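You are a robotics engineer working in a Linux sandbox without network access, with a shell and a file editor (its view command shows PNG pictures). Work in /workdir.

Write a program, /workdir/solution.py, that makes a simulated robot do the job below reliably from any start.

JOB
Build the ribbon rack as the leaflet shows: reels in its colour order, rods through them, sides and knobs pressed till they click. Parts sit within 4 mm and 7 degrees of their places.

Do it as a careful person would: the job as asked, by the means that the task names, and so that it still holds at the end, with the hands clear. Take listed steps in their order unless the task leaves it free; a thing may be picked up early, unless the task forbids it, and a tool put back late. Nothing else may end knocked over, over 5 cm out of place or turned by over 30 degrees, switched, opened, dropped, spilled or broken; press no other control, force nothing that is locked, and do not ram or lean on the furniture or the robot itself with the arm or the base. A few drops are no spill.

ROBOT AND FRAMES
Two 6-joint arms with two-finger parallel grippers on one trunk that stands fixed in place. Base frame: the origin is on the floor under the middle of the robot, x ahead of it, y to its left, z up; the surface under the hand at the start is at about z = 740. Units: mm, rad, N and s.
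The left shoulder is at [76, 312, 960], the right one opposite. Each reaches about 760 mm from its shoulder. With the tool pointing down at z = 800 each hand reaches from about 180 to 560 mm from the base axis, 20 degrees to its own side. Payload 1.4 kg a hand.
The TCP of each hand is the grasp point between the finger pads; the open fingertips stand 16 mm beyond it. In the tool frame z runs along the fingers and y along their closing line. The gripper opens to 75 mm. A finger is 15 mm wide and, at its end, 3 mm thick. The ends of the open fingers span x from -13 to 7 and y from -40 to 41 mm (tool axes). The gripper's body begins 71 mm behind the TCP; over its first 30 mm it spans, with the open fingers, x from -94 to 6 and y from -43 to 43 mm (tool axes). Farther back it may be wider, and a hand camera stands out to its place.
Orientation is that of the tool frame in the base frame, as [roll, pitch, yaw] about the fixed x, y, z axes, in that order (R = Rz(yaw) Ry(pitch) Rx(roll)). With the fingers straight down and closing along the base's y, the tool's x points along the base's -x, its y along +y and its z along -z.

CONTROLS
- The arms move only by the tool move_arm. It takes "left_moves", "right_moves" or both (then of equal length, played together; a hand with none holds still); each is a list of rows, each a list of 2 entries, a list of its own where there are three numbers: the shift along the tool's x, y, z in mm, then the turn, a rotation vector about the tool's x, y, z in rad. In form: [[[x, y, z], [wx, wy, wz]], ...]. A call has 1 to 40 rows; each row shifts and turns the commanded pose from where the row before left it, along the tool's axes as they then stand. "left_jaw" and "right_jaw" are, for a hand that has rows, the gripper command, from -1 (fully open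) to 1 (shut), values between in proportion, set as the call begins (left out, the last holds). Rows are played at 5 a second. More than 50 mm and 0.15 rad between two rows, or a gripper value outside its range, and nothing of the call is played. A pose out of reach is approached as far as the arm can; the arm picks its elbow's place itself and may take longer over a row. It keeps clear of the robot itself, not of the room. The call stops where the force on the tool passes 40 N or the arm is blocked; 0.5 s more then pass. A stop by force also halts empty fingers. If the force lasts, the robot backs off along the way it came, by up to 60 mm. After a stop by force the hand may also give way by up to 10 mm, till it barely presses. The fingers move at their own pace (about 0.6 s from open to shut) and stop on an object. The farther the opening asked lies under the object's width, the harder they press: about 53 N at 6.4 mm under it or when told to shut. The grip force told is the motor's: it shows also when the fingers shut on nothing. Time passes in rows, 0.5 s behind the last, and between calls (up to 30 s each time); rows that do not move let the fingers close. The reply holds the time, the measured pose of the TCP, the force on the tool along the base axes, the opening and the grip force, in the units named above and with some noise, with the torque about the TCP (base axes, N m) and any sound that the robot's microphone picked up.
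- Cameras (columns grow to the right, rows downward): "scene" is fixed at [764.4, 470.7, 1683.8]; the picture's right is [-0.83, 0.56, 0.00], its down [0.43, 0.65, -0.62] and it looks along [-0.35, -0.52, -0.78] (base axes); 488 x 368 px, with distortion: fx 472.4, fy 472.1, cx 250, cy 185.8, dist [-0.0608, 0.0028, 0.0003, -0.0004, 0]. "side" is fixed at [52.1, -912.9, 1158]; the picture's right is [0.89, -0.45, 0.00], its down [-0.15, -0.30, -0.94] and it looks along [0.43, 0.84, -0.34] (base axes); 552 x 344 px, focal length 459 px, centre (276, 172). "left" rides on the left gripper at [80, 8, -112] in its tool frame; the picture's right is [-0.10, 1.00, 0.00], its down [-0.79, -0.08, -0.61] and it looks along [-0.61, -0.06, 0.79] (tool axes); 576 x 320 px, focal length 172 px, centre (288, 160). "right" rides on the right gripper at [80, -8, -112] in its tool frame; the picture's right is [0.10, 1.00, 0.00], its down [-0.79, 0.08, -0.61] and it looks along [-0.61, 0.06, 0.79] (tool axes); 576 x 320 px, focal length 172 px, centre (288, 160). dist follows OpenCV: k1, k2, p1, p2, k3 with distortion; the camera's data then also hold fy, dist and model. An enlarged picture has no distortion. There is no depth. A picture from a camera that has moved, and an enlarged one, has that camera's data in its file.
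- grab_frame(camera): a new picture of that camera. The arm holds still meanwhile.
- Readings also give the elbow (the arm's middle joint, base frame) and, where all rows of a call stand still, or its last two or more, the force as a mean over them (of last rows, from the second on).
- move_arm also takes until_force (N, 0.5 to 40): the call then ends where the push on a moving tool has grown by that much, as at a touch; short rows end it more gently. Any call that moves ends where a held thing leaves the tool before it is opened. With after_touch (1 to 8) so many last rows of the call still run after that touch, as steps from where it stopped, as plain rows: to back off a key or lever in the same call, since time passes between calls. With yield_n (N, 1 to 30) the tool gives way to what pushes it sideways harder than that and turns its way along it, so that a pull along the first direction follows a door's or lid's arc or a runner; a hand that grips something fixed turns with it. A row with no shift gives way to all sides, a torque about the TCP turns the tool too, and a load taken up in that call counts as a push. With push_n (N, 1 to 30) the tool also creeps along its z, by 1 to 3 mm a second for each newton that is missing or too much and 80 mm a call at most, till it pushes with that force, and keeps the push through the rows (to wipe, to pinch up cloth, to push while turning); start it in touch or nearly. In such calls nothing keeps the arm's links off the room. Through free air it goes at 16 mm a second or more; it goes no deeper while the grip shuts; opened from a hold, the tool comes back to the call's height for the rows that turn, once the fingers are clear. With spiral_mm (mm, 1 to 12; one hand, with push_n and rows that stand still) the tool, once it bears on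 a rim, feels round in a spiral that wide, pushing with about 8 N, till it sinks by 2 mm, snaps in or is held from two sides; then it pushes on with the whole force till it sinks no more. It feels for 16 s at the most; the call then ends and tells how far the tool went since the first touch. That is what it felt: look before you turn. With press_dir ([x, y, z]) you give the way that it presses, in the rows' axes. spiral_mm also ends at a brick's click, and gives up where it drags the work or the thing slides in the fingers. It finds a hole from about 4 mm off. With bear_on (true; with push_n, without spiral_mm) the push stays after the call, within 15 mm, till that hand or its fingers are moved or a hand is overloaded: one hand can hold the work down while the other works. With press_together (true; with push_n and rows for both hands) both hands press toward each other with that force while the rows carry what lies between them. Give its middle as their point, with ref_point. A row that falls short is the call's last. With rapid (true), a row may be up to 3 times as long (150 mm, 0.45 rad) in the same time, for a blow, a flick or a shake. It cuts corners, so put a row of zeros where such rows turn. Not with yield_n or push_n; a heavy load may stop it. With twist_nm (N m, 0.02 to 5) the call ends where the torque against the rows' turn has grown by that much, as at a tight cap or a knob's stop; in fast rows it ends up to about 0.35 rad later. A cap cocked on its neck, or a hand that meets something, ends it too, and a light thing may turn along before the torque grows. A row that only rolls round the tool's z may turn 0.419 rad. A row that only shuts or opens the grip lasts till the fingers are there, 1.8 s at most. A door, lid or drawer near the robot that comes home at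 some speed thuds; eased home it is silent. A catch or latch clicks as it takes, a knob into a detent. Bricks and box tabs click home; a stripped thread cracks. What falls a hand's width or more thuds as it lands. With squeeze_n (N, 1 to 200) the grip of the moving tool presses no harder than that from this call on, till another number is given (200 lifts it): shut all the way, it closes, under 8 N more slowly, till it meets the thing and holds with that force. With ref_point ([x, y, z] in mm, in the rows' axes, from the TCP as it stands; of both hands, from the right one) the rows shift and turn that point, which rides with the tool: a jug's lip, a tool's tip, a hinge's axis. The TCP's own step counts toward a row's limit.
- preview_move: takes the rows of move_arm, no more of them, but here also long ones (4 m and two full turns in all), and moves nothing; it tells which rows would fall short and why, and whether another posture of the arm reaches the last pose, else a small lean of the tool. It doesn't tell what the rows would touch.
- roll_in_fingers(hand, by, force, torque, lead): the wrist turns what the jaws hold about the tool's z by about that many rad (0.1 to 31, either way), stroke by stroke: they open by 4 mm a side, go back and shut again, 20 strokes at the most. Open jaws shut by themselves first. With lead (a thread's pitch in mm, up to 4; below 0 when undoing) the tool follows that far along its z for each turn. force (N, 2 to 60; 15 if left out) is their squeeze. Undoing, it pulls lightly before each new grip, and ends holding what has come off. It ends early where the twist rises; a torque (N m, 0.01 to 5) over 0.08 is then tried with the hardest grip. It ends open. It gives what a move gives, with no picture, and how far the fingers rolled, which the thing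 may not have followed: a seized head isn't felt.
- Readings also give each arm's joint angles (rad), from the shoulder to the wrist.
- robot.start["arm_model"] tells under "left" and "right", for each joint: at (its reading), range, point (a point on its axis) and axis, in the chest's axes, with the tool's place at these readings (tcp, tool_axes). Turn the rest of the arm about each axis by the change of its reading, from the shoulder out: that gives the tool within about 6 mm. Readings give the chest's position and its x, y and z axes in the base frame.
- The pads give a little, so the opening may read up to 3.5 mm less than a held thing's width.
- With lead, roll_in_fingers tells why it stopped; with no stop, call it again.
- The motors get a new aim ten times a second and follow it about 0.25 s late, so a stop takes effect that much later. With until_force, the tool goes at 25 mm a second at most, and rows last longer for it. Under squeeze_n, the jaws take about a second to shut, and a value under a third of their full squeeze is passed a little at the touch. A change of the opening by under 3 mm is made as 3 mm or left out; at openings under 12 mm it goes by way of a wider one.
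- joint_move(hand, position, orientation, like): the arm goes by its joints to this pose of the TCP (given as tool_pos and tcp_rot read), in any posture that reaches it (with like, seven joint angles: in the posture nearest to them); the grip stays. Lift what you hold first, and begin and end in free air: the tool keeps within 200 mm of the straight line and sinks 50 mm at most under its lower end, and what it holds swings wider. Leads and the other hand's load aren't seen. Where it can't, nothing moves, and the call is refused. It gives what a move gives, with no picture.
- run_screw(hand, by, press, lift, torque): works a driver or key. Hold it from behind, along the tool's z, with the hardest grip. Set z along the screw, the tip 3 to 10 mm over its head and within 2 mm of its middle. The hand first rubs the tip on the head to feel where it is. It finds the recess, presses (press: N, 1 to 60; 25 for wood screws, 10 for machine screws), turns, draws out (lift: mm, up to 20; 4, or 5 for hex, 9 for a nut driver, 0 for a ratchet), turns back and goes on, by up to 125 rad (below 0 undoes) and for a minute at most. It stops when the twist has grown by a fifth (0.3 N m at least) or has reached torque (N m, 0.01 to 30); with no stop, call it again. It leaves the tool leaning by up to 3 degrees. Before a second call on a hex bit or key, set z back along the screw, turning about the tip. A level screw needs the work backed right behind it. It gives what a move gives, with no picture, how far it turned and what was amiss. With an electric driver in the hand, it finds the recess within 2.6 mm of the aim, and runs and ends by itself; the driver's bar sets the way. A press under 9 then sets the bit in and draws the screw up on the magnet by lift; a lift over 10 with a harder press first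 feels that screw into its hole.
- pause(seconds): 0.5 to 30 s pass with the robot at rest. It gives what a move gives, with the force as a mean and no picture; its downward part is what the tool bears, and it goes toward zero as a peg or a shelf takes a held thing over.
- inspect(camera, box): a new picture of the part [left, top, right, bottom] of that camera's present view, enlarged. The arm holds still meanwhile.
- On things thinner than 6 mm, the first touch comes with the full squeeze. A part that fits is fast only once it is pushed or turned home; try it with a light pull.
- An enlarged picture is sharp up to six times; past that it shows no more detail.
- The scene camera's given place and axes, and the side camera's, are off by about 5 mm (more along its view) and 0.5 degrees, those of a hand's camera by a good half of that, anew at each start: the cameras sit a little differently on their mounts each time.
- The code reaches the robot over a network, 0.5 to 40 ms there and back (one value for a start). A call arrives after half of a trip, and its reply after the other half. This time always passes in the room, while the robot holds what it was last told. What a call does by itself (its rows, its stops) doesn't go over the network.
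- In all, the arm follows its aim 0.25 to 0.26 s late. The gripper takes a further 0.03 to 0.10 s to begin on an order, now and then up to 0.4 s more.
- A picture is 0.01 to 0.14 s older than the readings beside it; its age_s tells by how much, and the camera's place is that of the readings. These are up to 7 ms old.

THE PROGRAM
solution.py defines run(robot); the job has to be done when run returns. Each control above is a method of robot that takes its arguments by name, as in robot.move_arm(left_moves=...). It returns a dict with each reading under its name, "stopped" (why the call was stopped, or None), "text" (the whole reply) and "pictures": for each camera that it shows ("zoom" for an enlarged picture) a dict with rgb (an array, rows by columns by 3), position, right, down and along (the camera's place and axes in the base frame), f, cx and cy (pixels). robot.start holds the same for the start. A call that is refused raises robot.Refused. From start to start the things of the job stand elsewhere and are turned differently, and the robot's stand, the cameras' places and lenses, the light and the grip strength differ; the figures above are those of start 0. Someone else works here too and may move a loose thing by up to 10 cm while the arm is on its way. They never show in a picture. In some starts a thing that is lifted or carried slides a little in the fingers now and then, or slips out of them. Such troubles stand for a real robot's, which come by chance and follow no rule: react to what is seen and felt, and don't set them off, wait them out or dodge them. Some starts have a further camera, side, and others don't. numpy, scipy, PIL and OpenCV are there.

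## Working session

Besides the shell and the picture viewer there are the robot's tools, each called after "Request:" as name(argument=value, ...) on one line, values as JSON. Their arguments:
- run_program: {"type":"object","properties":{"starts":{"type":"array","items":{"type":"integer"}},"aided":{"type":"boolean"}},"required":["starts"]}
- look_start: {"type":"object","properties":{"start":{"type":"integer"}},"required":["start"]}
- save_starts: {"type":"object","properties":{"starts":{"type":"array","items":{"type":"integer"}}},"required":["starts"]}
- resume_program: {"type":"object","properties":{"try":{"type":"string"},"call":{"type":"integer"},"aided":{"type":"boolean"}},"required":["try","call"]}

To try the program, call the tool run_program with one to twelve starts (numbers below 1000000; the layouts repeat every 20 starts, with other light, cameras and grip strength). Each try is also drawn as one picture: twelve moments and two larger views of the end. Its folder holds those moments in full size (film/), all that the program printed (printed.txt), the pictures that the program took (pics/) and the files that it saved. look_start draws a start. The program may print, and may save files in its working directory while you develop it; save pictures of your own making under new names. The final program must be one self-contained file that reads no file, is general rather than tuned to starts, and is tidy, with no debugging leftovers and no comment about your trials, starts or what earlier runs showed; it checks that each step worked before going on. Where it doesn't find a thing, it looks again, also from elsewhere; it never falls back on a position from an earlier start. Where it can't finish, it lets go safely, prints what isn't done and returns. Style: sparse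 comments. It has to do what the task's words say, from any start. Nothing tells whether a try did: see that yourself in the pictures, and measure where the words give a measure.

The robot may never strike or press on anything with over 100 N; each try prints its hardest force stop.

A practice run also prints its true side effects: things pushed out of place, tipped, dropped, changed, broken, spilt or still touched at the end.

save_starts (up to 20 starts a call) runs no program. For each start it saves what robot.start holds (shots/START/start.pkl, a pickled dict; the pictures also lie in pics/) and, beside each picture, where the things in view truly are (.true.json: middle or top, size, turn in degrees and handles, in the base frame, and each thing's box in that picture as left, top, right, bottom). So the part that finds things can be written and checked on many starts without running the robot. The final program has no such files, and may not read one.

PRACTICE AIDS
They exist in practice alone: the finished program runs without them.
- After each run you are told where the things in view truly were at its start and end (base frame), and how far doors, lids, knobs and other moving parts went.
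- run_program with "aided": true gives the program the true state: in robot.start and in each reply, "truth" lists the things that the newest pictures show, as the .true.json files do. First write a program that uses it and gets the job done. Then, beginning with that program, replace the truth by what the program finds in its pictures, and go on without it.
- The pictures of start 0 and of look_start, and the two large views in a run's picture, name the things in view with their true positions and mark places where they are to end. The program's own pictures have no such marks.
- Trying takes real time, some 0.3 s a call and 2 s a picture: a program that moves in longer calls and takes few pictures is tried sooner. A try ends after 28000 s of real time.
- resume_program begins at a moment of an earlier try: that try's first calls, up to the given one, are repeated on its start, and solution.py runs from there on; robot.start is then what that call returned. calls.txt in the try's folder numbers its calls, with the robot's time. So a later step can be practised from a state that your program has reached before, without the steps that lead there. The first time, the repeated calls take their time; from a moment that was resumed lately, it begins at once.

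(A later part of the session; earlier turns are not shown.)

```bash
cd /workdir && cat src/i_a_find.py src/i_b_handle.py
```

```text
class Finder(Cell):
    """Noticing what is not where it should be, and finding it."""

    def in_rack(self, part, point=(0, 0, 0)):
        return apply(inv(self.base.T) @ part.T, point)

    def on_axle(self, part):
        x, y, z = self.in_rack(part)
        along = abs(part.T[:3, 1] @ self.base.T[:3, 1]) > 0.9
        return part.kind in ("rod", "knob") and along and max(abs(abs(x) - ROW), abs(z - AXLE), abs(y - 60) - 163) < 10

    def way_out(self, part):
        """The poses through which a part comes free: along its axle if it sits on one, else upwards."""
        if self.on_axle(part):
            out = self.base.T[:3, 1] * (max(230 - self.in_rack(part)[1], 5) if part.kind == "rod" else -25)
            return nudged(part.T, [0 * out, out / 2, out, out + 25 * EZ])
        return lifted(part.T)

    def overlook(self, arm, y, height, yaw=0):
        shoulder, spot = arm.chain.point[0], np.array([0, y, height])
        bearing = np.degrees(np.arctan2(*(spot - shoulder)[1::-1]))
        tools = pose(spot) @ turn(EZ, bearing) @ turn(EY, np.array([-15, -30, -45])) @ turn(EZ, yaw) @ DOWN
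        postures, room = arm.inverse(tools)
        self.travel(arm, postures[(room > 0).argmax()])

    def wake(self, arm):
        """Show the arm the kit from well above, so that it learns its own errors."""
        y = arm.chain.point[0, 1]
        self.overlook(arm, np.clip(y, -330, 330), 200)
        self.seat_camera(arm)
        self.look(arm)
        self.overlook(arm, y / 2, 150, 50 * np.sign(y))
        self.look(arm)
        self.park(arm)

    def overview(self):
        views = {"scene": self.picture("scene", self.scene), **{arm.name: self.view_from(arm) for arm in self.arms}}
        return {camera: view for camera, view in views.items() if view}

    def close_ups(self, views, at, reach):
        shots = []
        for camera, view in views.items():
            uv, z = view.project(at)
            if z > 40 and view.inside(uv):
                shots.append(self.picture(camera, view.eye, at, np.clip(view.size[1] * z / view.f / (2.6 * reach + 50), 1, 6)))
        return shots

    def guesses(self, views, part):
        """Places to look at closely, each with a function from the close-ups to likely poses of the part."""
        T, others = part.T, [b for b in self.scenery() if b is not part] + [self.trunk]
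        yield part.centre, lambda shots: [T]
        if part is self.base:
            steps = np.arange(-120, 121, 3)
            moves = (pose(lattice(steps, steps, [0]))[:, None] @ turns_about(part.at, np.outer(np.arange(-0.5, 0.51, 0.05), EZ))).reshape(-1, 4, 4)
            scores = sum(scan(Edges(v, self.scenery(), [part, *self.built]), moves, most=150) for v in views.values())
            for i in peaks(scores, moves[:, :3, 3], 12, 3):
                yield apply(moves[i] @ T, part.middle), lambda shots: [moves[i] @ T]
        else:
            for spot in likely_spots(views.values(), others, part, 6):
                yield spot, lambda shots: likely_poses(shots, others, part, spot, 5)

    def find(self, part, places):
        """Look for the part, with the hands at each of these places in turn; tell whether it was found."""
        riders, start, best = self.built if part is self.base else [], part.T, (0, part.T)
        information = spread((8, 8, 0.02), (0.0003, 0.0003, 0.1)) if part is self.base else spread(4, 0.1)
        for y in places:
            for arm, side in zip(self.arms, (1, -1)):
                self.park(arm) if y is None else self.overlook(arm, side * y, 210)
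            views = self.overview()
            for i, (spot, poses) in enumerate(self.guesses(views, part)):
                shots = self.close_ups(views, spot, part.reach * (1.4 if i else 1))
                score = refit(shots, self.scenery(), part, poses(shots), information, riders) if shots else 0
                best = max(best, (score, part.T), key=lambda b: b[0])
                move([part, *riders], start @ inv(part.T))
                if score > 0.58:
                    break
            if best[0] > 0.42:
                move([part, *riders], best[1] @ inv(part.T))
                self.moved.add(part)
                return True
        return False

    def find_in_hand(self, arm):
        """Find the load anew, where it has slid or turned between the pads; tell whether it has."""
        part, views = arm.load, {a.name: view for a in self.arms if (view := self.view_from(a))}
        if arm.name not in views:
            return False
        tool, steps, found = views[arm.name].eye.T @ inv(arm.mount), np.arange(-18, 19, 1.5), []
        bodies = [*self.parts.values(), *self.other(arm).hand(), *arm.hand(tool)]
        shots = self.close_ups(views, apply(tool @ arm.grip, part.middle), part.reach)

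        def pivot(degrees):
            return tool @ pose(8 * EZ) @ turn(EY, degrees) @ pose(-8 * EZ) @ inv(tool)

        shifts = (pose(lattice(steps, [0], steps) @ tool[:3, :3].T)[:, None] @ pivot(np.arange(-8, 9, 2))).reshape(-1, 4, 4)
        for angle in range(-90, 91, 18):
            part.T = pivot(angle) @ tool @ arm.grip
            scores = sum(scan(Edges(view, bodies, [part]), shifts, 2.5, 120) for view in shots)
            found.append((scores.max() - abs(angle) / 1000, shifts[scores.argmax()] @ part.T))
        information = in_axes(tool, spread((3, 0.5, 3), (0.03, 0.1, 0.03)))
        present = refit(shots, bodies, part, [tool @ arm.grip], in_axes(tool, spread(0.5, 0.01)))
        starts = [tool @ arm.grip] + [T for _, T in sorted(found, key=lambda f: -f[0])[:3]]
        slid = refit(shots, bodies, part, starts, information) > max(0.45, present + 0.12)
        if slid:
            arm.grip = inv(tool) @ part.T
        part.T = arm.tool @ arm.grip
        return slid
STORED, LOOSE = spread((4, 4, 0.2), (0.01, 0.005, 0.1)), spread((4, 4, 1), (0.04, 0.04, 0.1))


def unspun(part, before, after):
    """The pose `after`, less any spin since `before` that a round part cannot show."""
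    return pose(after[:3, 3], swing(before[:3, 1], after[:3, 1]) @ before[:3, :3]) if KINDS[part.kind].round else after


def centred(part, grip):
    """The part's pose in the hand with the pads bearing on it from both sides."""
    core = apply(inv(grip), 8 * EZ) * KINDS[part.kind].core
    return nudged(grip, -apply(grip, core)[1] * EY)


class Handler(Finder):
    """Taking, holding and letting go of parts."""

    def hover(self, arm, tool, way=EZ, least=40):
        """Travel to the first roomy pose on the way back from `tool`."""
        obstacles, options = self.obstacles(arm), []
        for back in range(least, 125, 12):
            posture, room = arm.inverse(nudged(tool, back * way))
            if room > -0.1:
                options.append((self.room_at(arm, posture, obstacles, limit=12), -back, posture))
                if options[-1][0] >= 12:
                    break
        if not options:
            raise Snag(f"the {arm.name} hand cannot get there")
        self.travel(arm, max(options, key=lambda o: o[:2])[2])

    def look_at(self, arm, part, zoom=1):
        before = part.T
        seen = self.look(arm, {part: LOOSE if part in self.moved else STORED}, part.centre, zoom)[part]
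        if seen < (0.2 if part in self.moved else 0.33):
            part.T = before
            self.suspects.add(part)
            raise Snag(f"the {part.name} is not where it was")
        part.T = unspun(part, before, part.T)

    def pick(self, part, carry):
        arm, grip = carry.arm, inv(carry.tool) @ part.T

        def above(height):
            return nudged(part.T @ inv(grip), height * EZ)

        self.park(self.other(arm))
        arm.width = carry.width
        self.jaws(arm, arm.width + SPARE)
        self.hover(arm, carry.tool)
        self.look_at(arm, part)
        near = next((h for h in range(18, 60, 4) if clearance(arm.hand(above(h), 0)[:2], [part], 3) >= 3), 60)
        self.glide(arm, above(near))
        self.look_at(arm, part, 2)
        self.settle(arm, above(near), 10 * EZ, 2.5)
        self.glide(arm, above(1), pace=8)
        self.settle(arm, above(0), 10 * EZ, KINDS[part.kind].care, tries=3)
        self.grasp(arm, part.kind)
        arm.load, arm.grip = part, inv(arm.tool) @ part.T
        self.moved.add(part)
        self.look_held(arm, part.centre, turns=0.05)
        self.draw_out(arm)

    def grasp(self, arm, kind):
        self.jaws(arm, 0, KINDS[kind].squeeze, 6)
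        if abs(arm.opening - arm.width) > 4:
            raise Snag(f"the grip on the {kind} missed")

    def draw_out(self, arm):
        self.glide(arm, *self.way_out(arm.load)[1:] @ inv(arm.grip), free=False)

    def look_held(self, arm, at, zoom=2, both=False, turns=(0.015, 0.05, 0.015), least=0.4):
        """Look at the load as well, and search the hand for it where the pictures agree by less than `least`."""
        part, before = arm.load, arm.grip
        if arm.opening < arm.width - 4:
            raise Snag(f"the {part.name} has slipped out")
        for again in (False, True):
            arm.grip = centred(part, arm.grip)
            part.T = arm.tool @ arm.grip
            seen = self.look(arm, {part: in_axes(arm.tool, spread((1.5, 0.5, 1.5), turns))}, at, zoom, both)
            if again or seen[part] > least or not self.find_in_hand(arm):
                break
        arm.grip = unspun(part, before, arm.grip)
        part.T = arm.tool @ arm.grip
        return seen

    def holding(self, arm, tool, T):
        """The pose nearest to `tool` in which the hand has its load at T."""
        kind, now = KINDS[arm.load.kind], (tool @ arm.grip)[:3, :3]
        if kind.round:
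            way = np.sign(now[:, 1] @ T[:3, 1]) if arm.load.kind == "reel" else 1
            return pose(T[:3, 3], swing(now[:, 1], way * T[:3, 1]) @ now) @ inv(arm.grip)
        return max(T @ kind.turns, key=lambda S: np.trace(S[:3, :3].T @ now)) @ inv(arm.grip)

    def aim(self, arm, stops, spare):
        """If the present grip serves for these poses of the load: a function from such a pose to the tool's."""
        tool = Holds(arm, arm.load, stops, self.fixtures(arm.load), spare).best(0)[1]
        return None if tool is None else lambda T: self.holding(arm, tool, T)

    def release(self, arm, back=55 * EZ):
        arm.load = None
        self.jaws(arm, arm.width + 10)
        self.glide(arm, nudged(arm.tool, back))

    def put_down(self, arm, rest=None, coming=()):
        """Set the load down at that rest, or at the first that the grip serves for."""
        part = arm.load
        self.park(self.other(arm))
        for T in itertools.chain([] if rest is None else [rest], rests(self, part, coming)):
            goal = self.aim(arm, let_down(part, T), 10)
            if goal:
                break
        else:
            return self.shed(arm)
        self.hover(arm, goal(T), least=30)
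        self.look_held(arm, part.centre, 1, least=0.55)
        self.glide(arm, goal(nudged(T, 11 * EZ)), pace=8)
        self.look_held(arm, part.centre, 1)
        self.settle(arm, goal(nudged(T, 11 * EZ)), 10 * EZ, 1.5, arm.grip[:3, 3], 3)
        self.glide(arm, goal(nudged(T, -2 * EZ)), pace=4, free=False)
        self.look_held(arm, part.centre, 1)
        part.T = pose(np.r_[part.at[:2], T[2, 3]], (goal(T) @ arm.grip)[:3, :3])
        self.release(arm)
        self.look_at(arm, part)

    def shed(self, arm):
        """Lay the load on a free patch of the mat, however it hangs in the hand."""
        part, obstacles = arm.load, self.obstacles(arm)
        points = np.vstack([apply(b.T, b.skin) for b in arm.hand(pose())] + [apply(arm.grip, part.skin)])
        yaw, pitch = lattice(range(0, 360, 45), range(-60, 61, 20)).T
        tools = turn(EZ, yaw) @ turn(EY, pitch) @ DOWN
        middles = (tools @ arm.grip @ np.r_[part.middle, 1])[:, :3] * (1, 1, 0)
        tools = nudged(tools, -middles - np.outer((tools[:, 2, :3] @ points.T).min(1), EZ))
        tools = tools[np.argsort((tools @ arm.grip @ np.r_[part.middle, 1])[:, 2] + np.abs(pitch) / 10)]
        for spot in sorted(lattice(range(-70, 151, 44), range(-330, 331, 55), [0]), key=lambda p: norm(p - part.at)):
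            options = nudged(tools, spot)
            for tool, posture, room in zip(options, *arm.inverse(nudged(options, 6 * EZ))):
                if room > 0 and self.room_at(arm, posture, obstacles, arm.width + 10, 5) >= 5:
                    self.hover(arm, tool)
                    self.glide(arm, nudged(tool, -2 * EZ), pace=4, free=False)
                    self.lost.append(part)
                    return self.release(arm)
        raise Snag(f"there is no place for the {part.name}")
```

```bash
cd /workdir && cat src/j_rack.py src/k_job.py
```

```text
STIR = np.array([(0, 0), (0, 1), (1, 0), (-1, 0), (0, -1), (1, 1.5), (-1, 1.5), (1.5, -1.5), (-1.5, -1.5), (0, 2.5), (0, -2.5)])
BACKING = np.array([turn(EY, roll) @ hold for _, hold in grasps(0, [(0, 11.5, 0)], [-90], EX, (-60, -52, -45), (0, 0, 14))
                    for roll in (0, -12, 12, -24, 24)])


def reel_pose(place, lean, y, z):
    """A reel that leans by so many degrees, the foot of its low flange `y` from the pocket's wall and `z` over the floor."""
    return place @ pose((0, y - 11.7, z - 27)) @ turn(EX, lean) @ pose((0, 10.7, 27))


def side_pose(place, tip, lean, x, y, z):
    """A side that is tipped and leans inward, the low corner of its tenon that far from the slot's inner corner."""
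    out = np.sign(place[1, 3])
    return place @ pose((x - 40.6, out * (y - 6.3), z)) @ turn(EY, -tip) @ turn(EX, out * lean) @ pose((40, out * 5.85, 12.3))


def rail_pose(place, roll, x, y, z):
    """The rail rolled about its underside, which is that far from the pegs' tops."""
    return place @ pose((x, y, z + 4.6)) @ turn(EY, -roll) @ pose(5.75 * EZ)


def way_in(part, place):
    """Poses on the base that one grip must serve for, from the place outwards."""
    if part.kind == "reel":
        return [place, reel_pose(place, 14, 2, 8), reel_pose(place, 14, -9, 54)]
    if part.kind == "side":
        return [place, side_pose(place, 7, 3, 4, 3, 3), side_pose(place, 0, 0, 0, 4, 50)]
    if part.kind == "rail":
        return [place, rail_pose(place, 20, -2.5, 0, 3), rail_pose(place, 0, 0, 0, 35)]
    way = ((0, 80, 0), (0, 165, 0), (0, 175, 20)) if part.kind == "rod" else ((0, -25, 0), (0, -45, 20))
    return [place, *place @ pose(way)]


class Builder(Handler):
    """Putting each kind of part into the rack. Places are poses on the base."""

    def fetch(self, part, place):
        """Take the part in a grip that serves for its way in, by way of a rest if need be.

        Returns the arm, and a function from the part's pose on the base to the tool's pose.
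        """
        arms = self.arms[1:] if part.kind == "knob" else self.arms
        for _ in range(4):
            if all(arm.load is not part for arm in self.arms):
                self.carry = plan_carry(self, part, self.base.T @ way_in(part, place), arms)
                self.pick(part, self.carry)
            arm, rest = self.carry.arm, self.carry.rest
            goal = rest is None and self.aim(arm, self.base.T @ way_in(part, place), 8)
            if goal:
                if part.kind != "reel":
                    self.look(self.other(arm))
                return arm, lambda T: goal(self.base.T @ T)
            self.put_down(arm, rest)
        raise Snag(f"the {part.name} cannot be taken the right way")

    def check_rack(self, seen):
        if seen[self.base] < 0.25:
            self.suspects.add(self.base)
            raise Snag("the rack is not where it was")

    def sits(self, part, place):
        T = inv(place) @ inv(self.base.T) @ part.T
        square = abs(T[1, 1]) if KINDS[part.kind].round else np.abs(np.diag(T)).min()
        return norm(T[:3, 3]) < 3 and square > np.cos(np.radians(5))

    def count_in(self, part, place):
        part.T = self.base.T @ place
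        self.built.append(part)

    def let_sit(self, arm, place):
        """Let go of a part that only rests in its place, and see that it does."""
        part = arm.load
        part.T = self.holding(arm, arm.tool, self.base.T @ place) @ arm.grip
        self.release(arm)
        self.look_at(arm, part)
        if not self.sits(part, place):
            raise Snag(f"the {part.name} does not sit in its place")
        self.count_in(part, place)

    def let_stay(self, arm, place, back):
        part, arm.load = arm.load, None
        self.count_in(part, place)
        self.release(arm, back)

    def set_reel(self, arm, goal, place):
        """Dip one flange into the pocket, slide it up to the wall and stand the reel up."""
        part, up = arm.load, place[:3, :3] @ unit((0, -0.25, 1))

        def at(*how):
            return goal(reel_pose(place, *how))

        self.hover(arm, at(14, 1, 15), up, 30)
        self.check_rack(self.look_held(arm, part.at, 1, least=0.5))
        for _ in range(3):
            self.glide(arm, at(14, 2, 16), pace=8)
            self.look_held(arm, part.at - 10 * EZ)
            middle = arm.grip[:3, 3]
            self.settle(arm, at(14, 2, 15), 10 * up, 1.8, middle, 4)
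            if self.steer(arm, at(14, 4.5, 3.5), middle, (3, 2.5, 2)) and self.steer(arm, at(14, -1.5, 3.5), middle, (4, 2.7, 4)):
                self.glide(arm, at(7, -1, 1.5), pace=3, free=False)
                self.steer(arm, at(0, 0, 0), middle, (3, 3, 3))
                self.look_held(arm, part.at - 10 * EZ)
                if part.at[2] < AXLE + 5:
                    return self.let_sit(arm, place)
            self.glide(arm, nudged(arm.tool, 12 * EZ), pace=5, free=False)
        raise Snag(f"the {part.name} does not go in")

    def set_side(self, arm, goal, place):
        """Slide one corner of the tenon along the pockets' wall into the slot and up to its end, level it and press."""
        part = arm.load

        def at(*how):
            return goal(side_pose(place, *how))

        def depths(**how):
            self.check_rack(self.look_held(arm, apply(self.base.T @ place, 35 * EZ), 1, True, **how))
            return DECK - np.array(sorted(self.in_rack(part, [(-40, 0, -12.3), (40, 0, -12.3)]).tolist()))[:, 2]

        def slide(*stops):
            self.glide(arm, *(at(*how) for how in stops), pace=2.5, free=False)
            return depths()

        def find_slot(push):
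            self.glide(arm, at(7, 2.5, 4, 4, 15), pace=8)
            depths()
            if self.steer(arm, at(7, 2.5, 4, 4, 3.5), arm.grip[:3, 3], (3, 3, 2)):
                slide((7, 2.5, 4, -push, 3.5))
                ways = ((-push, 1), (-push / 2, -6)), ((2, -8),), ((-push, -8),)
                return any(slide(*((7, 2.5, 4, y, z) for y, z in way))[0] > 2 for way in ways)

        self.hover(arm, at(0, 0, 0, 6, 0))
        depths(least=0.55)
        if not any(find_slot(push) for push in (5, 7, 3)):
            raise Snag(f"the {part.name} does not find its slot")
        for push in (4, 6, 8):
            slide((7, 0.5, 3, 0.4, -6), (7, 0.5, -push, 0.4, -6))
            if slide((0, 0, -push / 2, 0.4, -7), (0, 0, 0.6, 0.4, -12.3)).min() > 3:
                break
        else:
            raise Snag(f"the {part.name} does not go into its slot")
        for _ in range(3):
            if self.press({arm: (-EZ, apply(self.base.T @ place, 50 * EZ))}):
                return self.let_stay(arm, place, 55 * EZ)
            depths()
            self.glide(arm, at(0, 0, 0.6, 0.4, -12.3), pace=3, free=False)
        raise Snag(f"the {part.name} does not click")

    def set_rod(self, arm, goal, place):
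        """Feed the rod in by steps too short to shove the rack, and stir it where it catches."""
        part, tip, hole = arm.load, (0, -148, 0), place[:3, 3]

        def at(y, aside=(0, 0)):
            return goal(place @ pose((aside[0], y, aside[1])))

        def ends(y):
            turns = (0.015, 0.05, 0.015) if y > 50 else 0.004
            self.look_held(arm, apply(self.base.T, hole), 4 if y > 135 else 2, True, turns, 0.4 * (y > 150))
            return self.in_rack(part, [(0, 0, 0), tip]) - hole

        def feed(y, goal_y, patience):
            beyond, stalls = np.zeros(2), 0
            while y > goal_y and stalls < (patience if y > 14 else 2):
                step = 9 if stalls or y > 139 or 21 < y < 34 else min(22, y - 29) if y > 34 else 24
                aside = beyond + STIR[stalls]
                stir = [at(y + 1, aside)] if stalls else []
                self.glide(arm, *stir, at(max(y - step, -3), aside), pace=4, free=False)
                head, point = ends(y - step)
                beyond = np.clip(beyond + 0.5 * (STIR[stalls] - (point if head[1] > 141 else head)[::2]), -5, 5)
                stalls, y = stalls + 1 if y - head[1] < min(step, y) / 3 else 0, head[1]
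                if norm((head + (point - head) * min(y / 148, 1))[::2]) > 4.5:
                    return None
            return y

        self.hover(arm, at(175), least=20)
        self.check_rack(self.look_held(arm, apply(self.base.T, hole), 1, True, least=0.5))
        for _ in range(5):
            self.glide(arm, at(160), pace=6)
            ends(160)
            self.settle(arm, at(153), 8 * EY, 0.8, apply(arm.grip, tip), 4)
            y = feed(ends(153)[0, 1], 139, 3)
            if y and y < 139:
                break
        else:
            raise Snag(f"the {part.name} does not find its hole")
        y = feed(y, 8, len(STIR))
        if y is None or y > 14:
            raise Snag(f"the {part.name} sticks")
        self.let_stay(arm, place, (0, 40, 25))

    def back_up(self, arm, head):
        """Take hold of the rod's head at that place, with the fingers clear of the side."""
        arm.width, obstacles = KINDS["rod"].widths[0], self.obstacles(arm)
        for hold, posture, room in zip(BACKING, *arm.inverse(self.base.T @ head @ BACKING)):
            if room > 0 and self.room_at(arm, posture, obstacles, arm.width + SPARE, 4) >= 4:
                break
        else:
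            raise Snag("the rod's head cannot be held")

        def at(back):
            return nudged(self.base.T @ head @ hold, (0, back, back))

        self.jaws(arm, arm.width + SPARE)
        self.hover(arm, at(0), unit((0, 1, 1)), 30)
        self.look(arm)
        self.glide(arm, at(12), pace=8)
        self.look(arm, at=apply(self.base.T, head[:3, 3]), zoom=2)
        self.glide(arm, at(0), pace=4, free=False)
        self.grasp(arm, "rod")

    def set_knob(self, arm, goal, place):
        """Push the knob onto the rod's end while the other hand holds the rod's head."""
        part, backer, head = arm.load, self.other(arm), pose((place[0, 3], HEAD_Y, AXLE))

        def at(y):
            return goal(place @ pose(-y * EY))

        def see(zoom=3, least=0):
            return self.look_held(arm, part.at, zoom, turns=0.015, least=least)

        self.hover(arm, at(45), least=20)
        self.check_rack(see(1, 0.35))
        self.glide(arm, at(28), pace=8)
        see()
        self.back_up(backer, head)
        for _ in range(3):
            see()
            self.settle(arm, at(20), -10 * EY, 0.7, arm.grip[:3, 3])
            for y in (10, 0):
                see()
                self.glide(arm, at(y), pace=3, free=False)
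            way = self.base.T[:3, 1]
            if self.press({arm: (way, part.at), backer: (-way, apply(self.base.T, head[:3, 3]))}):
                self.let_stay(arm, place, (0, -40, 25))
                return self.release(backer, (0, 40, 25))
            self.glide(arm, at(24), pace=4, free=False)
        raise Snag(f"the {part.name} does not click")

    def set_rail(self, arm, goal, place):
        """Lower the rail rolled, draw it across till its holes catch the pegs, and roll it level."""
        part = arm.load

        def at(*how):
            return goal(rail_pose(place, *how))

        def see(**how):
            return self.look_held(arm, apply(self.base.T, place[:3, 3]), 1, True, **how)

        self.hover(arm, at(0, 0, 0, 0), least=30)
        self.check_rack(see(least=0.55))
        self.glide(arm, at(20, -2.5, 0, 8), pace=8)
        see()
        self.settle(arm, at(20, -2.5, 0, 8), 10 * EZ, 0.8, arm.grip[:3, 3])
        self.glide(arm, at(20, -2.5, 0, -2), pace=3, free=False)
        see()
        self.glide(arm, at(20, 3, 0, -4), at(0, 1, 0, -6), pace=2.5, free=False)
        see()
        self.glide(arm, at(0, 0, 0, -11), pace=3, free=False)
        see()
        if self.in_rack(part, np.outer((-SIDE_Y, SIDE_Y), EY))[:, 2].max() > place[2, 3] + 5:
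            raise Snag(f"the {part.name} does not go onto its pegs")
        self.let_sit(arm, place)
VANTAGES = (None, 300, 110)


def leaflet():
    """The parts in the leaflet's order, with their places on the base."""
    back, front = ("teal", "blue", "purple", "pink"), ("red", "orange", "yellow", "green")
    steps = [(f"{c} reel", pose((ROW, (k - 1.5) * PITCH, AXLE)) @ turn(EZ, 180)) for k, c in enumerate(back[::-1])]
    steps += [(f"{c} reel", pose((-ROW, (1.5 - k) * PITCH, AXLE))) for k, c in enumerate(front)]
    steps += [("left side", pose((0, SIDE_Y, DECK))), ("right side", pose((0, -SIDE_Y, DECK))),
              ("left rod", pose((ROW, HEAD_Y, AXLE))), ("right rod", pose((-ROW, HEAD_Y, AXLE))),
              ("right knob", pose((-ROW, KNOB_Y, AXLE))), ("left knob", pose((ROW, KNOB_Y, AXLE))), ("rail", pose((0, 0, RAIL_Z)))]
    return dict(steps)


class Job(Builder):
    def __init__(self, robot):
        super().__init__(robot)
        self.places = {self.parts[name]: place for name, place in leaflet().items()}
        self.shares, self.tries, self.carry = {}, Counter(), None

    def missing(self):
        """The loose parts that the scene camera shows much less well in their places than it did."""
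        view = self.picture("scene", self.scene)
        sets, _ = fit([view], self.scenery(), list(self.parts.values()), {self.scene: spread(0.5, 0.001)}, NARROW)
        held = [arm.load for arm in self.arms] + self.built + self.lost
        robot = [b for arm in self.arms for b in arm.hand() + arm.limb()] + self.keep_out[::2]
        shares = {part: agreement(sets, [part], 0.6) for part in [self.base, *self.places] if part not in held
                  and min(b.distance(np.linspace(part.centre, self.scene.T[:3, 3], 80), 25) for b in robot) >= 25}
        return {part: share for part, share in shares.items() if share < min(0.35, self.shares.get(part, 1) - 0.15)}

    def survey(self):
        """Find anew whatever has been dropped or moved."""
        if not (self.lost or self.suspects or self.missing()):
            return
        for arm in self.arms:
            self.park(arm)
        missing = self.missing()
        for part in [self.base, *self.places]:
            if part in self.lost or part in self.suspects or part in missing:
                before = part.T
                if not self.find(part, VANTAGES):
                    raise Snag(f"the {part.name} is not to be found")
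                self.lost = [p for p in self.lost if p is not part]
                self.suspects.discard(part)
                self.shares[part] = missing.get(part, 1) if norm(part.at - before[:3, 3]) < 3 else 1

    def give_up(self, arm):
        self.lost.append(arm.load)
        arm.load = None
        self.jaws(arm, arm.width + 10)

    def recover(self):
        """Bring both hands clear after a snag."""
        self.call("pause", seconds=1)
        for arm in self.arms:
            self.relax(arm)
            if arm.load and self.clicks:
                self.count_in(arm.load, self.places[arm.load])
                arm.load = None
            elif arm.load and arm.opening < arm.width - 4:
                self.give_up(arm)
        for arm in sorted(self.arms, key=lambda a: bool(a.load)):
            if self.room_at(arm, arm.posture, self.fixtures(arm.load), limit=12) < 12:
                try:
                    self.draw_out(arm) if arm.load else self.release(arm)
                except Snag:
                    if arm.load and self.on_axle(arm.load):
                        self.give_up(arm)
                    self.play({arm: arm.aims([self.raised(arm, arm.posture, arm.tool[2, 3] + 40)])})

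    def bring_near(self):
        """Move the rail to where it can be taken, if the rack will be in the way of that."""
        rail, coming = self.parts["rail"], []
        for part, place in self.places.items():
            if part is not rail:
                coming.append(copy.copy(part))
                coming[-1].T = self.base.T @ place
        if all(arm.load is not rail for arm in self.arms):
            self.carry = plan_carry(self, rail, self.base.T @ way_in(rail, self.places[rail]), self.arms, coming)
            if self.carry.rest is None:
                return
            self.pick(rail, self.carry)
        self.put_down(self.carry.arm, self.carry.rest, coming)

    def install(self, part):
        place, self.clicks = self.places[part], 0
        self.tries[part] += 1
        for arm in self.arms:
            if arm.load and self.tries[part] % 2:
                self.put_down(arm)
        self.survey()
        if part.kind in ("reel", "rail") and self.sits(part, place) and all(arm.load is not part for arm in self.arms):
            return self.count_in(part, place)
        getattr(self, "set_" + part.kind)(*self.fetch(part, place), place)

    def persist(self, step, done=lambda: False, tries=7):
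        for n in range(tries):
            try:
                if n:
                    self.recover()
                return done() or step()
            except Snag:
                if n == tries - 1:
                    raise

    def prepare(self):
        self.persist(self.stand_by)
        for arm in self.arms:
            self.persist(lambda: self.wake(arm), tries=3)
        self.persist(lambda: self.survey() or self.bring_near())

    def build(self):
        for part in self.places:
            self.persist(lambda: self.install(part), lambda: part in self.built)

    def stand_by(self):
        for arm in self.arms:
            self.relax(arm)
        for arm in self.arms:
            self.park(arm)

    def wind_up(self):
        """Put down what is held and take the hands clear."""
        for arm in self.arms:
            if arm.load:
                self.put_down(arm)
        for arm in self.arms:
            self.park(arm)


def run(robot):
    try:
        job = Job(robot)
    except Snag as snag:
        print(f"Nothing is done: {snag}.")
        return
    try:
        job.prepare()
        job.build()
    except Snag as snag:
        print(f"Gave up: {snag}.")
    try:
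        job.persist(job.wind_up, tries=3)
    except Snag as snag:
        print(f"The hands may not be clear: {snag}.")
    left = [part.name for part in job.places if part not in job.built]
    print("Not in the rack: " + ", ".join(left) + "." if left else "The rack is built.")
```

```bash
cd /workdir && cat hooks.py t24.py go.sh sm.sh lg.sh build.py
```

```text
import os, pickle, sys, time, traceback
np.set_printoptions(suppress=True, linewidth=200, precision=1, floatmode="fixed")
LOG = open("log.txt", "w"); SPENT = {}; N = dict(call=0, pic=0, depth=0, snags=[], off={}, truth=[])
def say(*a): print("  " * N["depth"] + " ".join(str(x) for x in a), file=LOG, flush=True)
DUMP = open("dump.pkl", "wb")
def dump(*a): pickle.dump(a, DUMP); DUMP.flush()
def tname(b): return dict(reel=b.name.split()[0] + " ribbon reel", side="rack side", rod="rod", knob="rod knob", rail="top rail", base="rack base")[b.kind]
def truth_of(b):
    tr = [t for t in N["truth"] if t["name"] == tname(b)]
    if tr and "kit" in N:
        t = min(tr, key=lambda t: norm(np.array(t["centre"]) - N["kit"] - b.centre)); return np.array(t["centre"]) - N["kit"] - b.centre, t, len(tr)
def watch():
    job = N.get("job")
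    for b in job.parts.values() if job else ():
        got = b.name != "mat" and truth_of(b)
        if got and (got[2] == 2 or b.kind in ("reel", "rail", "base")):
            d = got[0] * (norm(got[0]) > 6)
            if norm(d - N["off"].get(b.name, 0)) > 5: say("TRUTH", b.name, "off by", got[0], "at", got[0] + b.centre, "yaw", got[1].get("yaw"), "tilt", got[1].get("tilt")); N["off"][b.name] = d
class Counted:
    def __init__(self, robot): self.robot, self.start, self.Refused = robot, robot.start, robot.Refused
    def __getattr__(self, name):
        def f(**kw):
            N["call"] += 1
            t0 = time.time(); r = getattr(self.robot, name)(**kw); SPENT[name] = SPENT.get(name, 0) + time.time() - t0; N["t"] = r.get("t", N.get("t"))
            N["reply"] = r
            dump("call", N["call"], name, {k: v for k, v in kw.items() if "moves" not in k}, {k: {c: {a: b for a, b in p.items() if a != "rgb"} for c, p in v.items()} if k == "pictures" else v for k, v in r.items() if k != "pictures" or name in ("inspect", "grab_frame")})
            if name in ("inspect", "grab_frame"): N["truth"] = r.get("truth") or []; watch()
            extra = [l for l in r["text"].split("\n") if l and not l.startswith(("t:", "left_", "right_", "chest", "left joints", "right joints"))]
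            if name not in ("inspect", "grab_frame") and extra: say("#%d" % N["call"], name, "|".join(extra)[:300])
            return r
        return f
def overlay(view, E):
    im = cv2.resize(view.rgb, None, fx=2, fy=2, interpolation=cv2.INTER_CUBIC)
    if len(E.uv):
        X, r, w, J = E.residuals(1.5)
        for p, t, ww, rg in zip(view.project(X)[0], E.tangent, w, E.ridge):
            q = (p + 0.5) * 2 - 0.5
            cv2.line(im, tuple(((q - 2 * t) * 16).astype(int)), tuple(((q + 2 * t) * 16).astype(int)), ((0, 255, 255) if rg else (0, 255, 0)) if ww > 0.3 else (255, 0, 0), 1, cv2.LINE_AA, 4)
    return im
def six(d): return "%s %s" % (d[:3], np.degrees(d[3:]))
def wrap(name, fn, cls=Job):
    old = getattr(cls, name); setattr(cls, name, lambda self, *a, **k: fn(old, self, *a, **k))
_fit = fit
def fit(views, *a, **k):
    out = _fit(views, *a, **k); N["last"] = out[0]; return out
def shot(tag):
    N["pic"] += 1; os.makedirs("ov", exist_ok=True); sets = N["last"]
    for E, k in zip(sets, ("", "b", "c")): cv2.imwrite("ov/%03d%s.jpg" % (N["pic"], k), overlay(E.view, E)[..., ::-1], [cv2.IMWRITE_JPEG_QUALITY, 70])
    return "%s p%d ag %.2f" % (tag, N["pic"], agreement(sets))
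def lean(b):
    R = b.T[:3, :3]
    if b.kind in ("reel", "rod", "knob"): return np.degrees(np.arcsin(np.clip(R[:, 1] * np.sign(R[1, 1]), -1, 1)))[[2, 0]] * (1, -1)
    return np.degrees(rotvec(R if R[0, 0] > 0 else R @ rot(np.pi * EZ)))
def h_look(old, self, arm, loose=(), *a, **k):
    T0 = arm.tool; B0 = {b: (arm.grip if b is arm.load else b.T) for b in [*dict(loose), self.base]}
    try: seen = old(self, arm, loose, *a, **k)
    except Snag: say(shot("LOOK FAILED " + arm.name[0])); raise
    out = [shot("#%d look %s" % (N["call"], arm.name[0])), "d%.1f b%.2f" % (norm(T0[:3, 3] - arm.tool[:3, 3]), seen[self.base])]
    for b, T in B0.items():
        if b is self.base and norm(b.at - T[:3, 3]) < 1: continue
        out += ["| %.2f" % seen[b] if b is not self.base else "| base", self.in_rack(b) if b is arm.load else b.at, "r", lean(b)]
        if b is arm.load: out += ["slip %.1f" % np.degrees(gap(T, arm.grip)[4])] + ["tip %s" % self.in_rack(b, (0, -148, 0))] * (b.kind == "rod")
        got = truth_of(b)
        if got and norm(got[0]) > 2: out += ["err", got[0]]
    say(*out)
    return seen
def h_move(name):
    def f(old, self, arm, goal, *a, **k):
        c = N["call"]; r = old(self, arm, goal, *a, **k); goal = a[-1] if a and name == "glide" else goal
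        say(name, "x%d" % (N["call"] - c), "miss", six(gap(goal, arm.tool))) if N["call"] > c else 0; return r
    return f
def h_step(name):
    def f(old, self, *a, **k):
        say("#%d t%.0f" % (N["call"], N.get("t", 0)), name, *[getattr(x, "name") for x in a if hasattr(x, "name")], *["%s cost %.1f w%.0f z%s rest %s" % (x.arm.name, x.cost, x.width, x.tool[:3, 2], None if x.rest is None else x.rest[:2, 3]) for x in a if isinstance(x, Carry)]); N["depth"] += 1
        try: r = old(self, *a, **k)
        except Snag as e:
            if not hasattr(e, "told"): say("SNAG", e); N["snags"].append(str(e)); e.told = 1
            raise
        finally: N["depth"] -= 1
        if name == "find": say(shot("found" if r else "NOT FOUND"), a[0].centre, lean(a[0]), (truth_of(a[0]) or [None])[0])
        if name == "find_in_hand": say(shot("slid" if r else "same"), (truth_of(a[0].load) or [None])[0])
        if name in ("install", "prepare"): checkpoint(self, a[0].name if a else "ready")
        return r
    return f
def h_seat(old, self, arm):
    m = arm.mount; old(self, arm); say(shot("mount"), six(gap(m, arm.mount)))
def h_jaws(old, self, arm, *a, **k):
    old(self, arm, *a, **k); a[0] or say("jaws", arm.name[0], arm.opening)
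def h_missing(old, self):
    r = old(self); r and say(shot("missing"), {b.name: round(v, 2) for b, v in r.items()}); return r
def h_play(old, self, aims, free=True, **k):
    try: return old(self, aims, free, **k)
    finally:
        if sys._getframe(2).f_code.co_name == "press": say("push", *["%s F %s at %s" % (a.name, a.force, a.tool[:3, 3]) for a in aims])
_refit = refit
def refit(views, bodies, part, starts, *a, **k):
    r = _refit(views, bodies, part, starts, *a, **k); say("refit %.2f" % r, part.centre, lean(part), len(views), "views"); return r
wrap("look", h_look); wrap("seat_camera", h_seat); wrap("jaws", h_jaws); wrap("missing", h_missing); wrap("play", h_play)
for n in ("glide", "settle", "steer"): wrap(n, h_move(n))
for n in dir(Job):
    if n in ("wake", "pick", "put_down", "shed", "find", "find_in_hand", "recover", "install", "prepare", "wind_up") or n.startswith(("set_", "press")): wrap(n, h_step(n))
def state_of(job):
    keep = lambda o, skip: {k: v for k, v in vars(o).items() if k not in skip}
    names = lambda bs: [b.name for b in bs]
    state = dict(arms=[dict(keep(a, ("chain", "fingers", "palm", "links", "load")), load=a.load and a.load.name) for a in job.arms],
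                 parts={n: b.T for n, b in job.parts.items()}, call=N["call"], pic=N["pic"], scene=job.scene.T, kit=N.get("kit"),
                 lists={k: names(getattr(job, k)) for k in ("built", "lost", "moved", "suspects")}, shares={b.name: v for b, v in job.shares.items()},
                 carry=job.carry and (job.carry.cost, job.carry.arm.name, job.carry.width, job.carry.tool, job.carry.rest))
    return state
def h_dump(name):
    def f(old, self, *a, **k):
        short = lambda x: ("arm", x.name) if isinstance(x, Arm) else ("part", x.name) if isinstance(x, Body) else {b.name: v for b, v in x.items()} if isinstance(x, dict) else None if isinstance(x, list) else x
        dump("state", N["call"], name, [short(x) for x in a], k, state_of(self)); return old(self, *a, **k)
    return f
for n in ("look", "look_held", "find_in_hand", "find", "missing", "fetch", "put_down", "hover"): wrap(n, h_dump(n))
_note = Arm.note_drag
def note_drag(self): dump("drag", N["call"], self.name, self.aim, self.q, self.heading, self.run, self.drag.copy(), self.chain.weight(self.q)); _note(self)
Arm.note_drag = note_drag
def checkpoint(job, tag):
    state = state_of(job)
    if not os.path.exists("ck_start.pkl"): pickle.dump(job.robot.start, open("ck_start.pkl", "wb"))
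    pickle.dump(state, open("ck_%d.pkl" % N["call"], "wb")); say("CHECKPOINT", tag, "call", N["call"])
def restore(robot, run, call):
    state = pickle.load(open("%s/ck_%d.pkl" % (run, call), "rb")); robot.start = pickle.load(open(run + "/ck_start.pkl", "rb"))
    job = Job(robot); job.scene.T = state["scene"]; N.update(call=call, kit=state["kit"])
    for n, T in state["parts"].items(): job.parts[n].T = T
    for a, s in zip(job.arms, state["arms"]): vars(a).update(s, load=s["load"] and job.parts[s["load"]])
    for k, v in state["lists"].items(): setattr(job, k, type(getattr(job, k))(job.parts[n] for n in v))
    job.shares = {job.parts[n]: v for n, v in state["shares"].items()}
    if state["carry"]: job.carry = Carry(state["carry"][0], job.arms[state["carry"][1] == "right"], *state["carry"][2:])
    return job
def h_recover(old, self):
    checkpoint(self, "before recover"); return old(self)
wrap("recover", h_recover)
_init = Job.__init__
def __init(self, robot):
    _init(self, robot); N["job"] = self
    for t in robot.start.get("truth") or []:
        if t["name"] == "rack base" and "kit" not in N: N["kit"] = np.array(t["centre"]) * (1, 1, 0) + (3.5, 0, 750)
Job.__init__ = __init
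_run = run
def run(robot):
    t0 = time.time(); robot = Counted(robot)
    try:
        if "RESUME" in globals():
            job = restore(robot, *RESUME[:2])
            if len(RESUME) > 2: exec(RESUME[2])
            else: job.persist(job.recover) if job.lost or job.suspects or any(a.load for a in job.arms) else 0; job.build(); job.wind_up()
        else: _run(robot)
    except Exception: say(traceback.format_exc()); print("CRASH")
    say("END took", round(time.time() - t0), "cpu", round(time.process_time()), {k: round(v) for k, v in SPENT.items()}, N.get("t"), N["call"], N["snags"])
from rl import *
# dry run of the steps with a robot that does exactly as told and looks that see nothing new
job = job_at('024_start38', 375)
import types
def play(self, aims, free=True, **k):
    for arm, a in aims.items():
        arm.aim = a[-1]; way = arm.heading
        arm.q = a[-1] - np.where(way > 0, arm.drag[1], np.where(way < 0, arm.drag[0], 0)); arm.slack = way.copy()
        if arm.name + '_jaw' in k: arm.opening = max((1 - k[arm.name + '_jaw']) * 37.5, arm.width)
        if arm.load: arm.load.T = arm.tool @ arm.grip
    if sys._getframe(1).f_code.co_name == 'press': self.clicks += 1
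def look(self, arm, loose=(), *a, **k): return {b: 0.8 for b in [self.base, *dict(loose)]}
Job.play, Job.look = play, look
Job.survey = lambda self: None
t0 = time.time()
for name in ('left rod', 'right rod', 'right knob', 'left knob', 'rail'):
    job.install(job.parts[name]); print(name, job.parts[name] in job.built, round(time.time() - t0))
job = job_at('024_start38', 55)
for part in list(job.places)[:10]:
    job.install(part); print(part.name, part in job.built, round(time.time() - t0))
for name in ('left knob', 'left rod', 'rail'):
    part = job.parts[name]; arms = job.arms
    job.carry = plan_carry(job, part, job.base.T @ way_in(part, job.places[part]), arms); job.pick(part, job.carry)
    arm = job.carry.arm; arm.grip = turn(EY, 50) @ arm.grip; job.shed(arm); print('shed', part.centre, round(time.time() - t0)); job.lost = []
#!/bin/bash
# go.sh [run call [code]]: dev build, resumed from that checkpoint if given
cd /workdir
if [ -n "$1" ]; then python3 - "$@" > /tmp/ck.py <<'P'
import sys; print("RESUME = %r" % (("/workdir/runs/" + sys.argv[1], int(sys.argv[2]), *sys.argv[3:]),))
P
python3 build.py z hooks.py /tmp/ck.py; else python3 build.py z hooks.py; fi
cd /tmp && python3 -c "exec(compile(open('/workdir/solution.py').read(),'s','exec'))"
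#!/bin/bash
# sm.sh NNN: summary of a batch
for d in /workdir/runs/$1_*; do echo "== $(basename $d) $(grep -c CHECKPOINT $d/log.txt) ck"; grep -h "SNAG\|TRUTH\|Error\|END\|FOUND\|found\|FAILED\|move_arm.*\(left the\|thud\|stopped\)" $d/log.txt | sed 's/  */ /g; s/\[ /[/g' | cut -c1-${3:-170} | head -${2:-25}; done
#!/bin/bash
# lg.sh RUN [from call] [to call] [width]
awk -v a=${2:-0} -v b=${3:-99999} '{ if (match($0,/#[0-9]+/)) n=substr($0,RSTART+1,RLENGTH-1)+0; if (n>=a && n<=b) print }' /workdir/runs/$1/log.txt | sed 's/  */ /g; s/\[ /[/g; s/ look / /; s/ ag 0\./ ./; s/-0\.0/0/g; s/\.0\b//g' | grep -v "^ glide x1 miss\|~~~\|\^\^\^\|^ jaws\|CHECKPOINT" | cut -c1-${4:-170}
import sys, glob
upto = sys.argv[1]; extra = sys.argv[2:]
parts = [open(f).read().strip('\n') for f in sorted(glob.glob('/workdir/src/*.py')) if f.split('/')[-1][0] <= upto]
parts += [open(f).read().strip('\n') for f in extra]
open('/workdir/solution.py', 'w').write('\n\n\n'.join(parts) + '\n')
```

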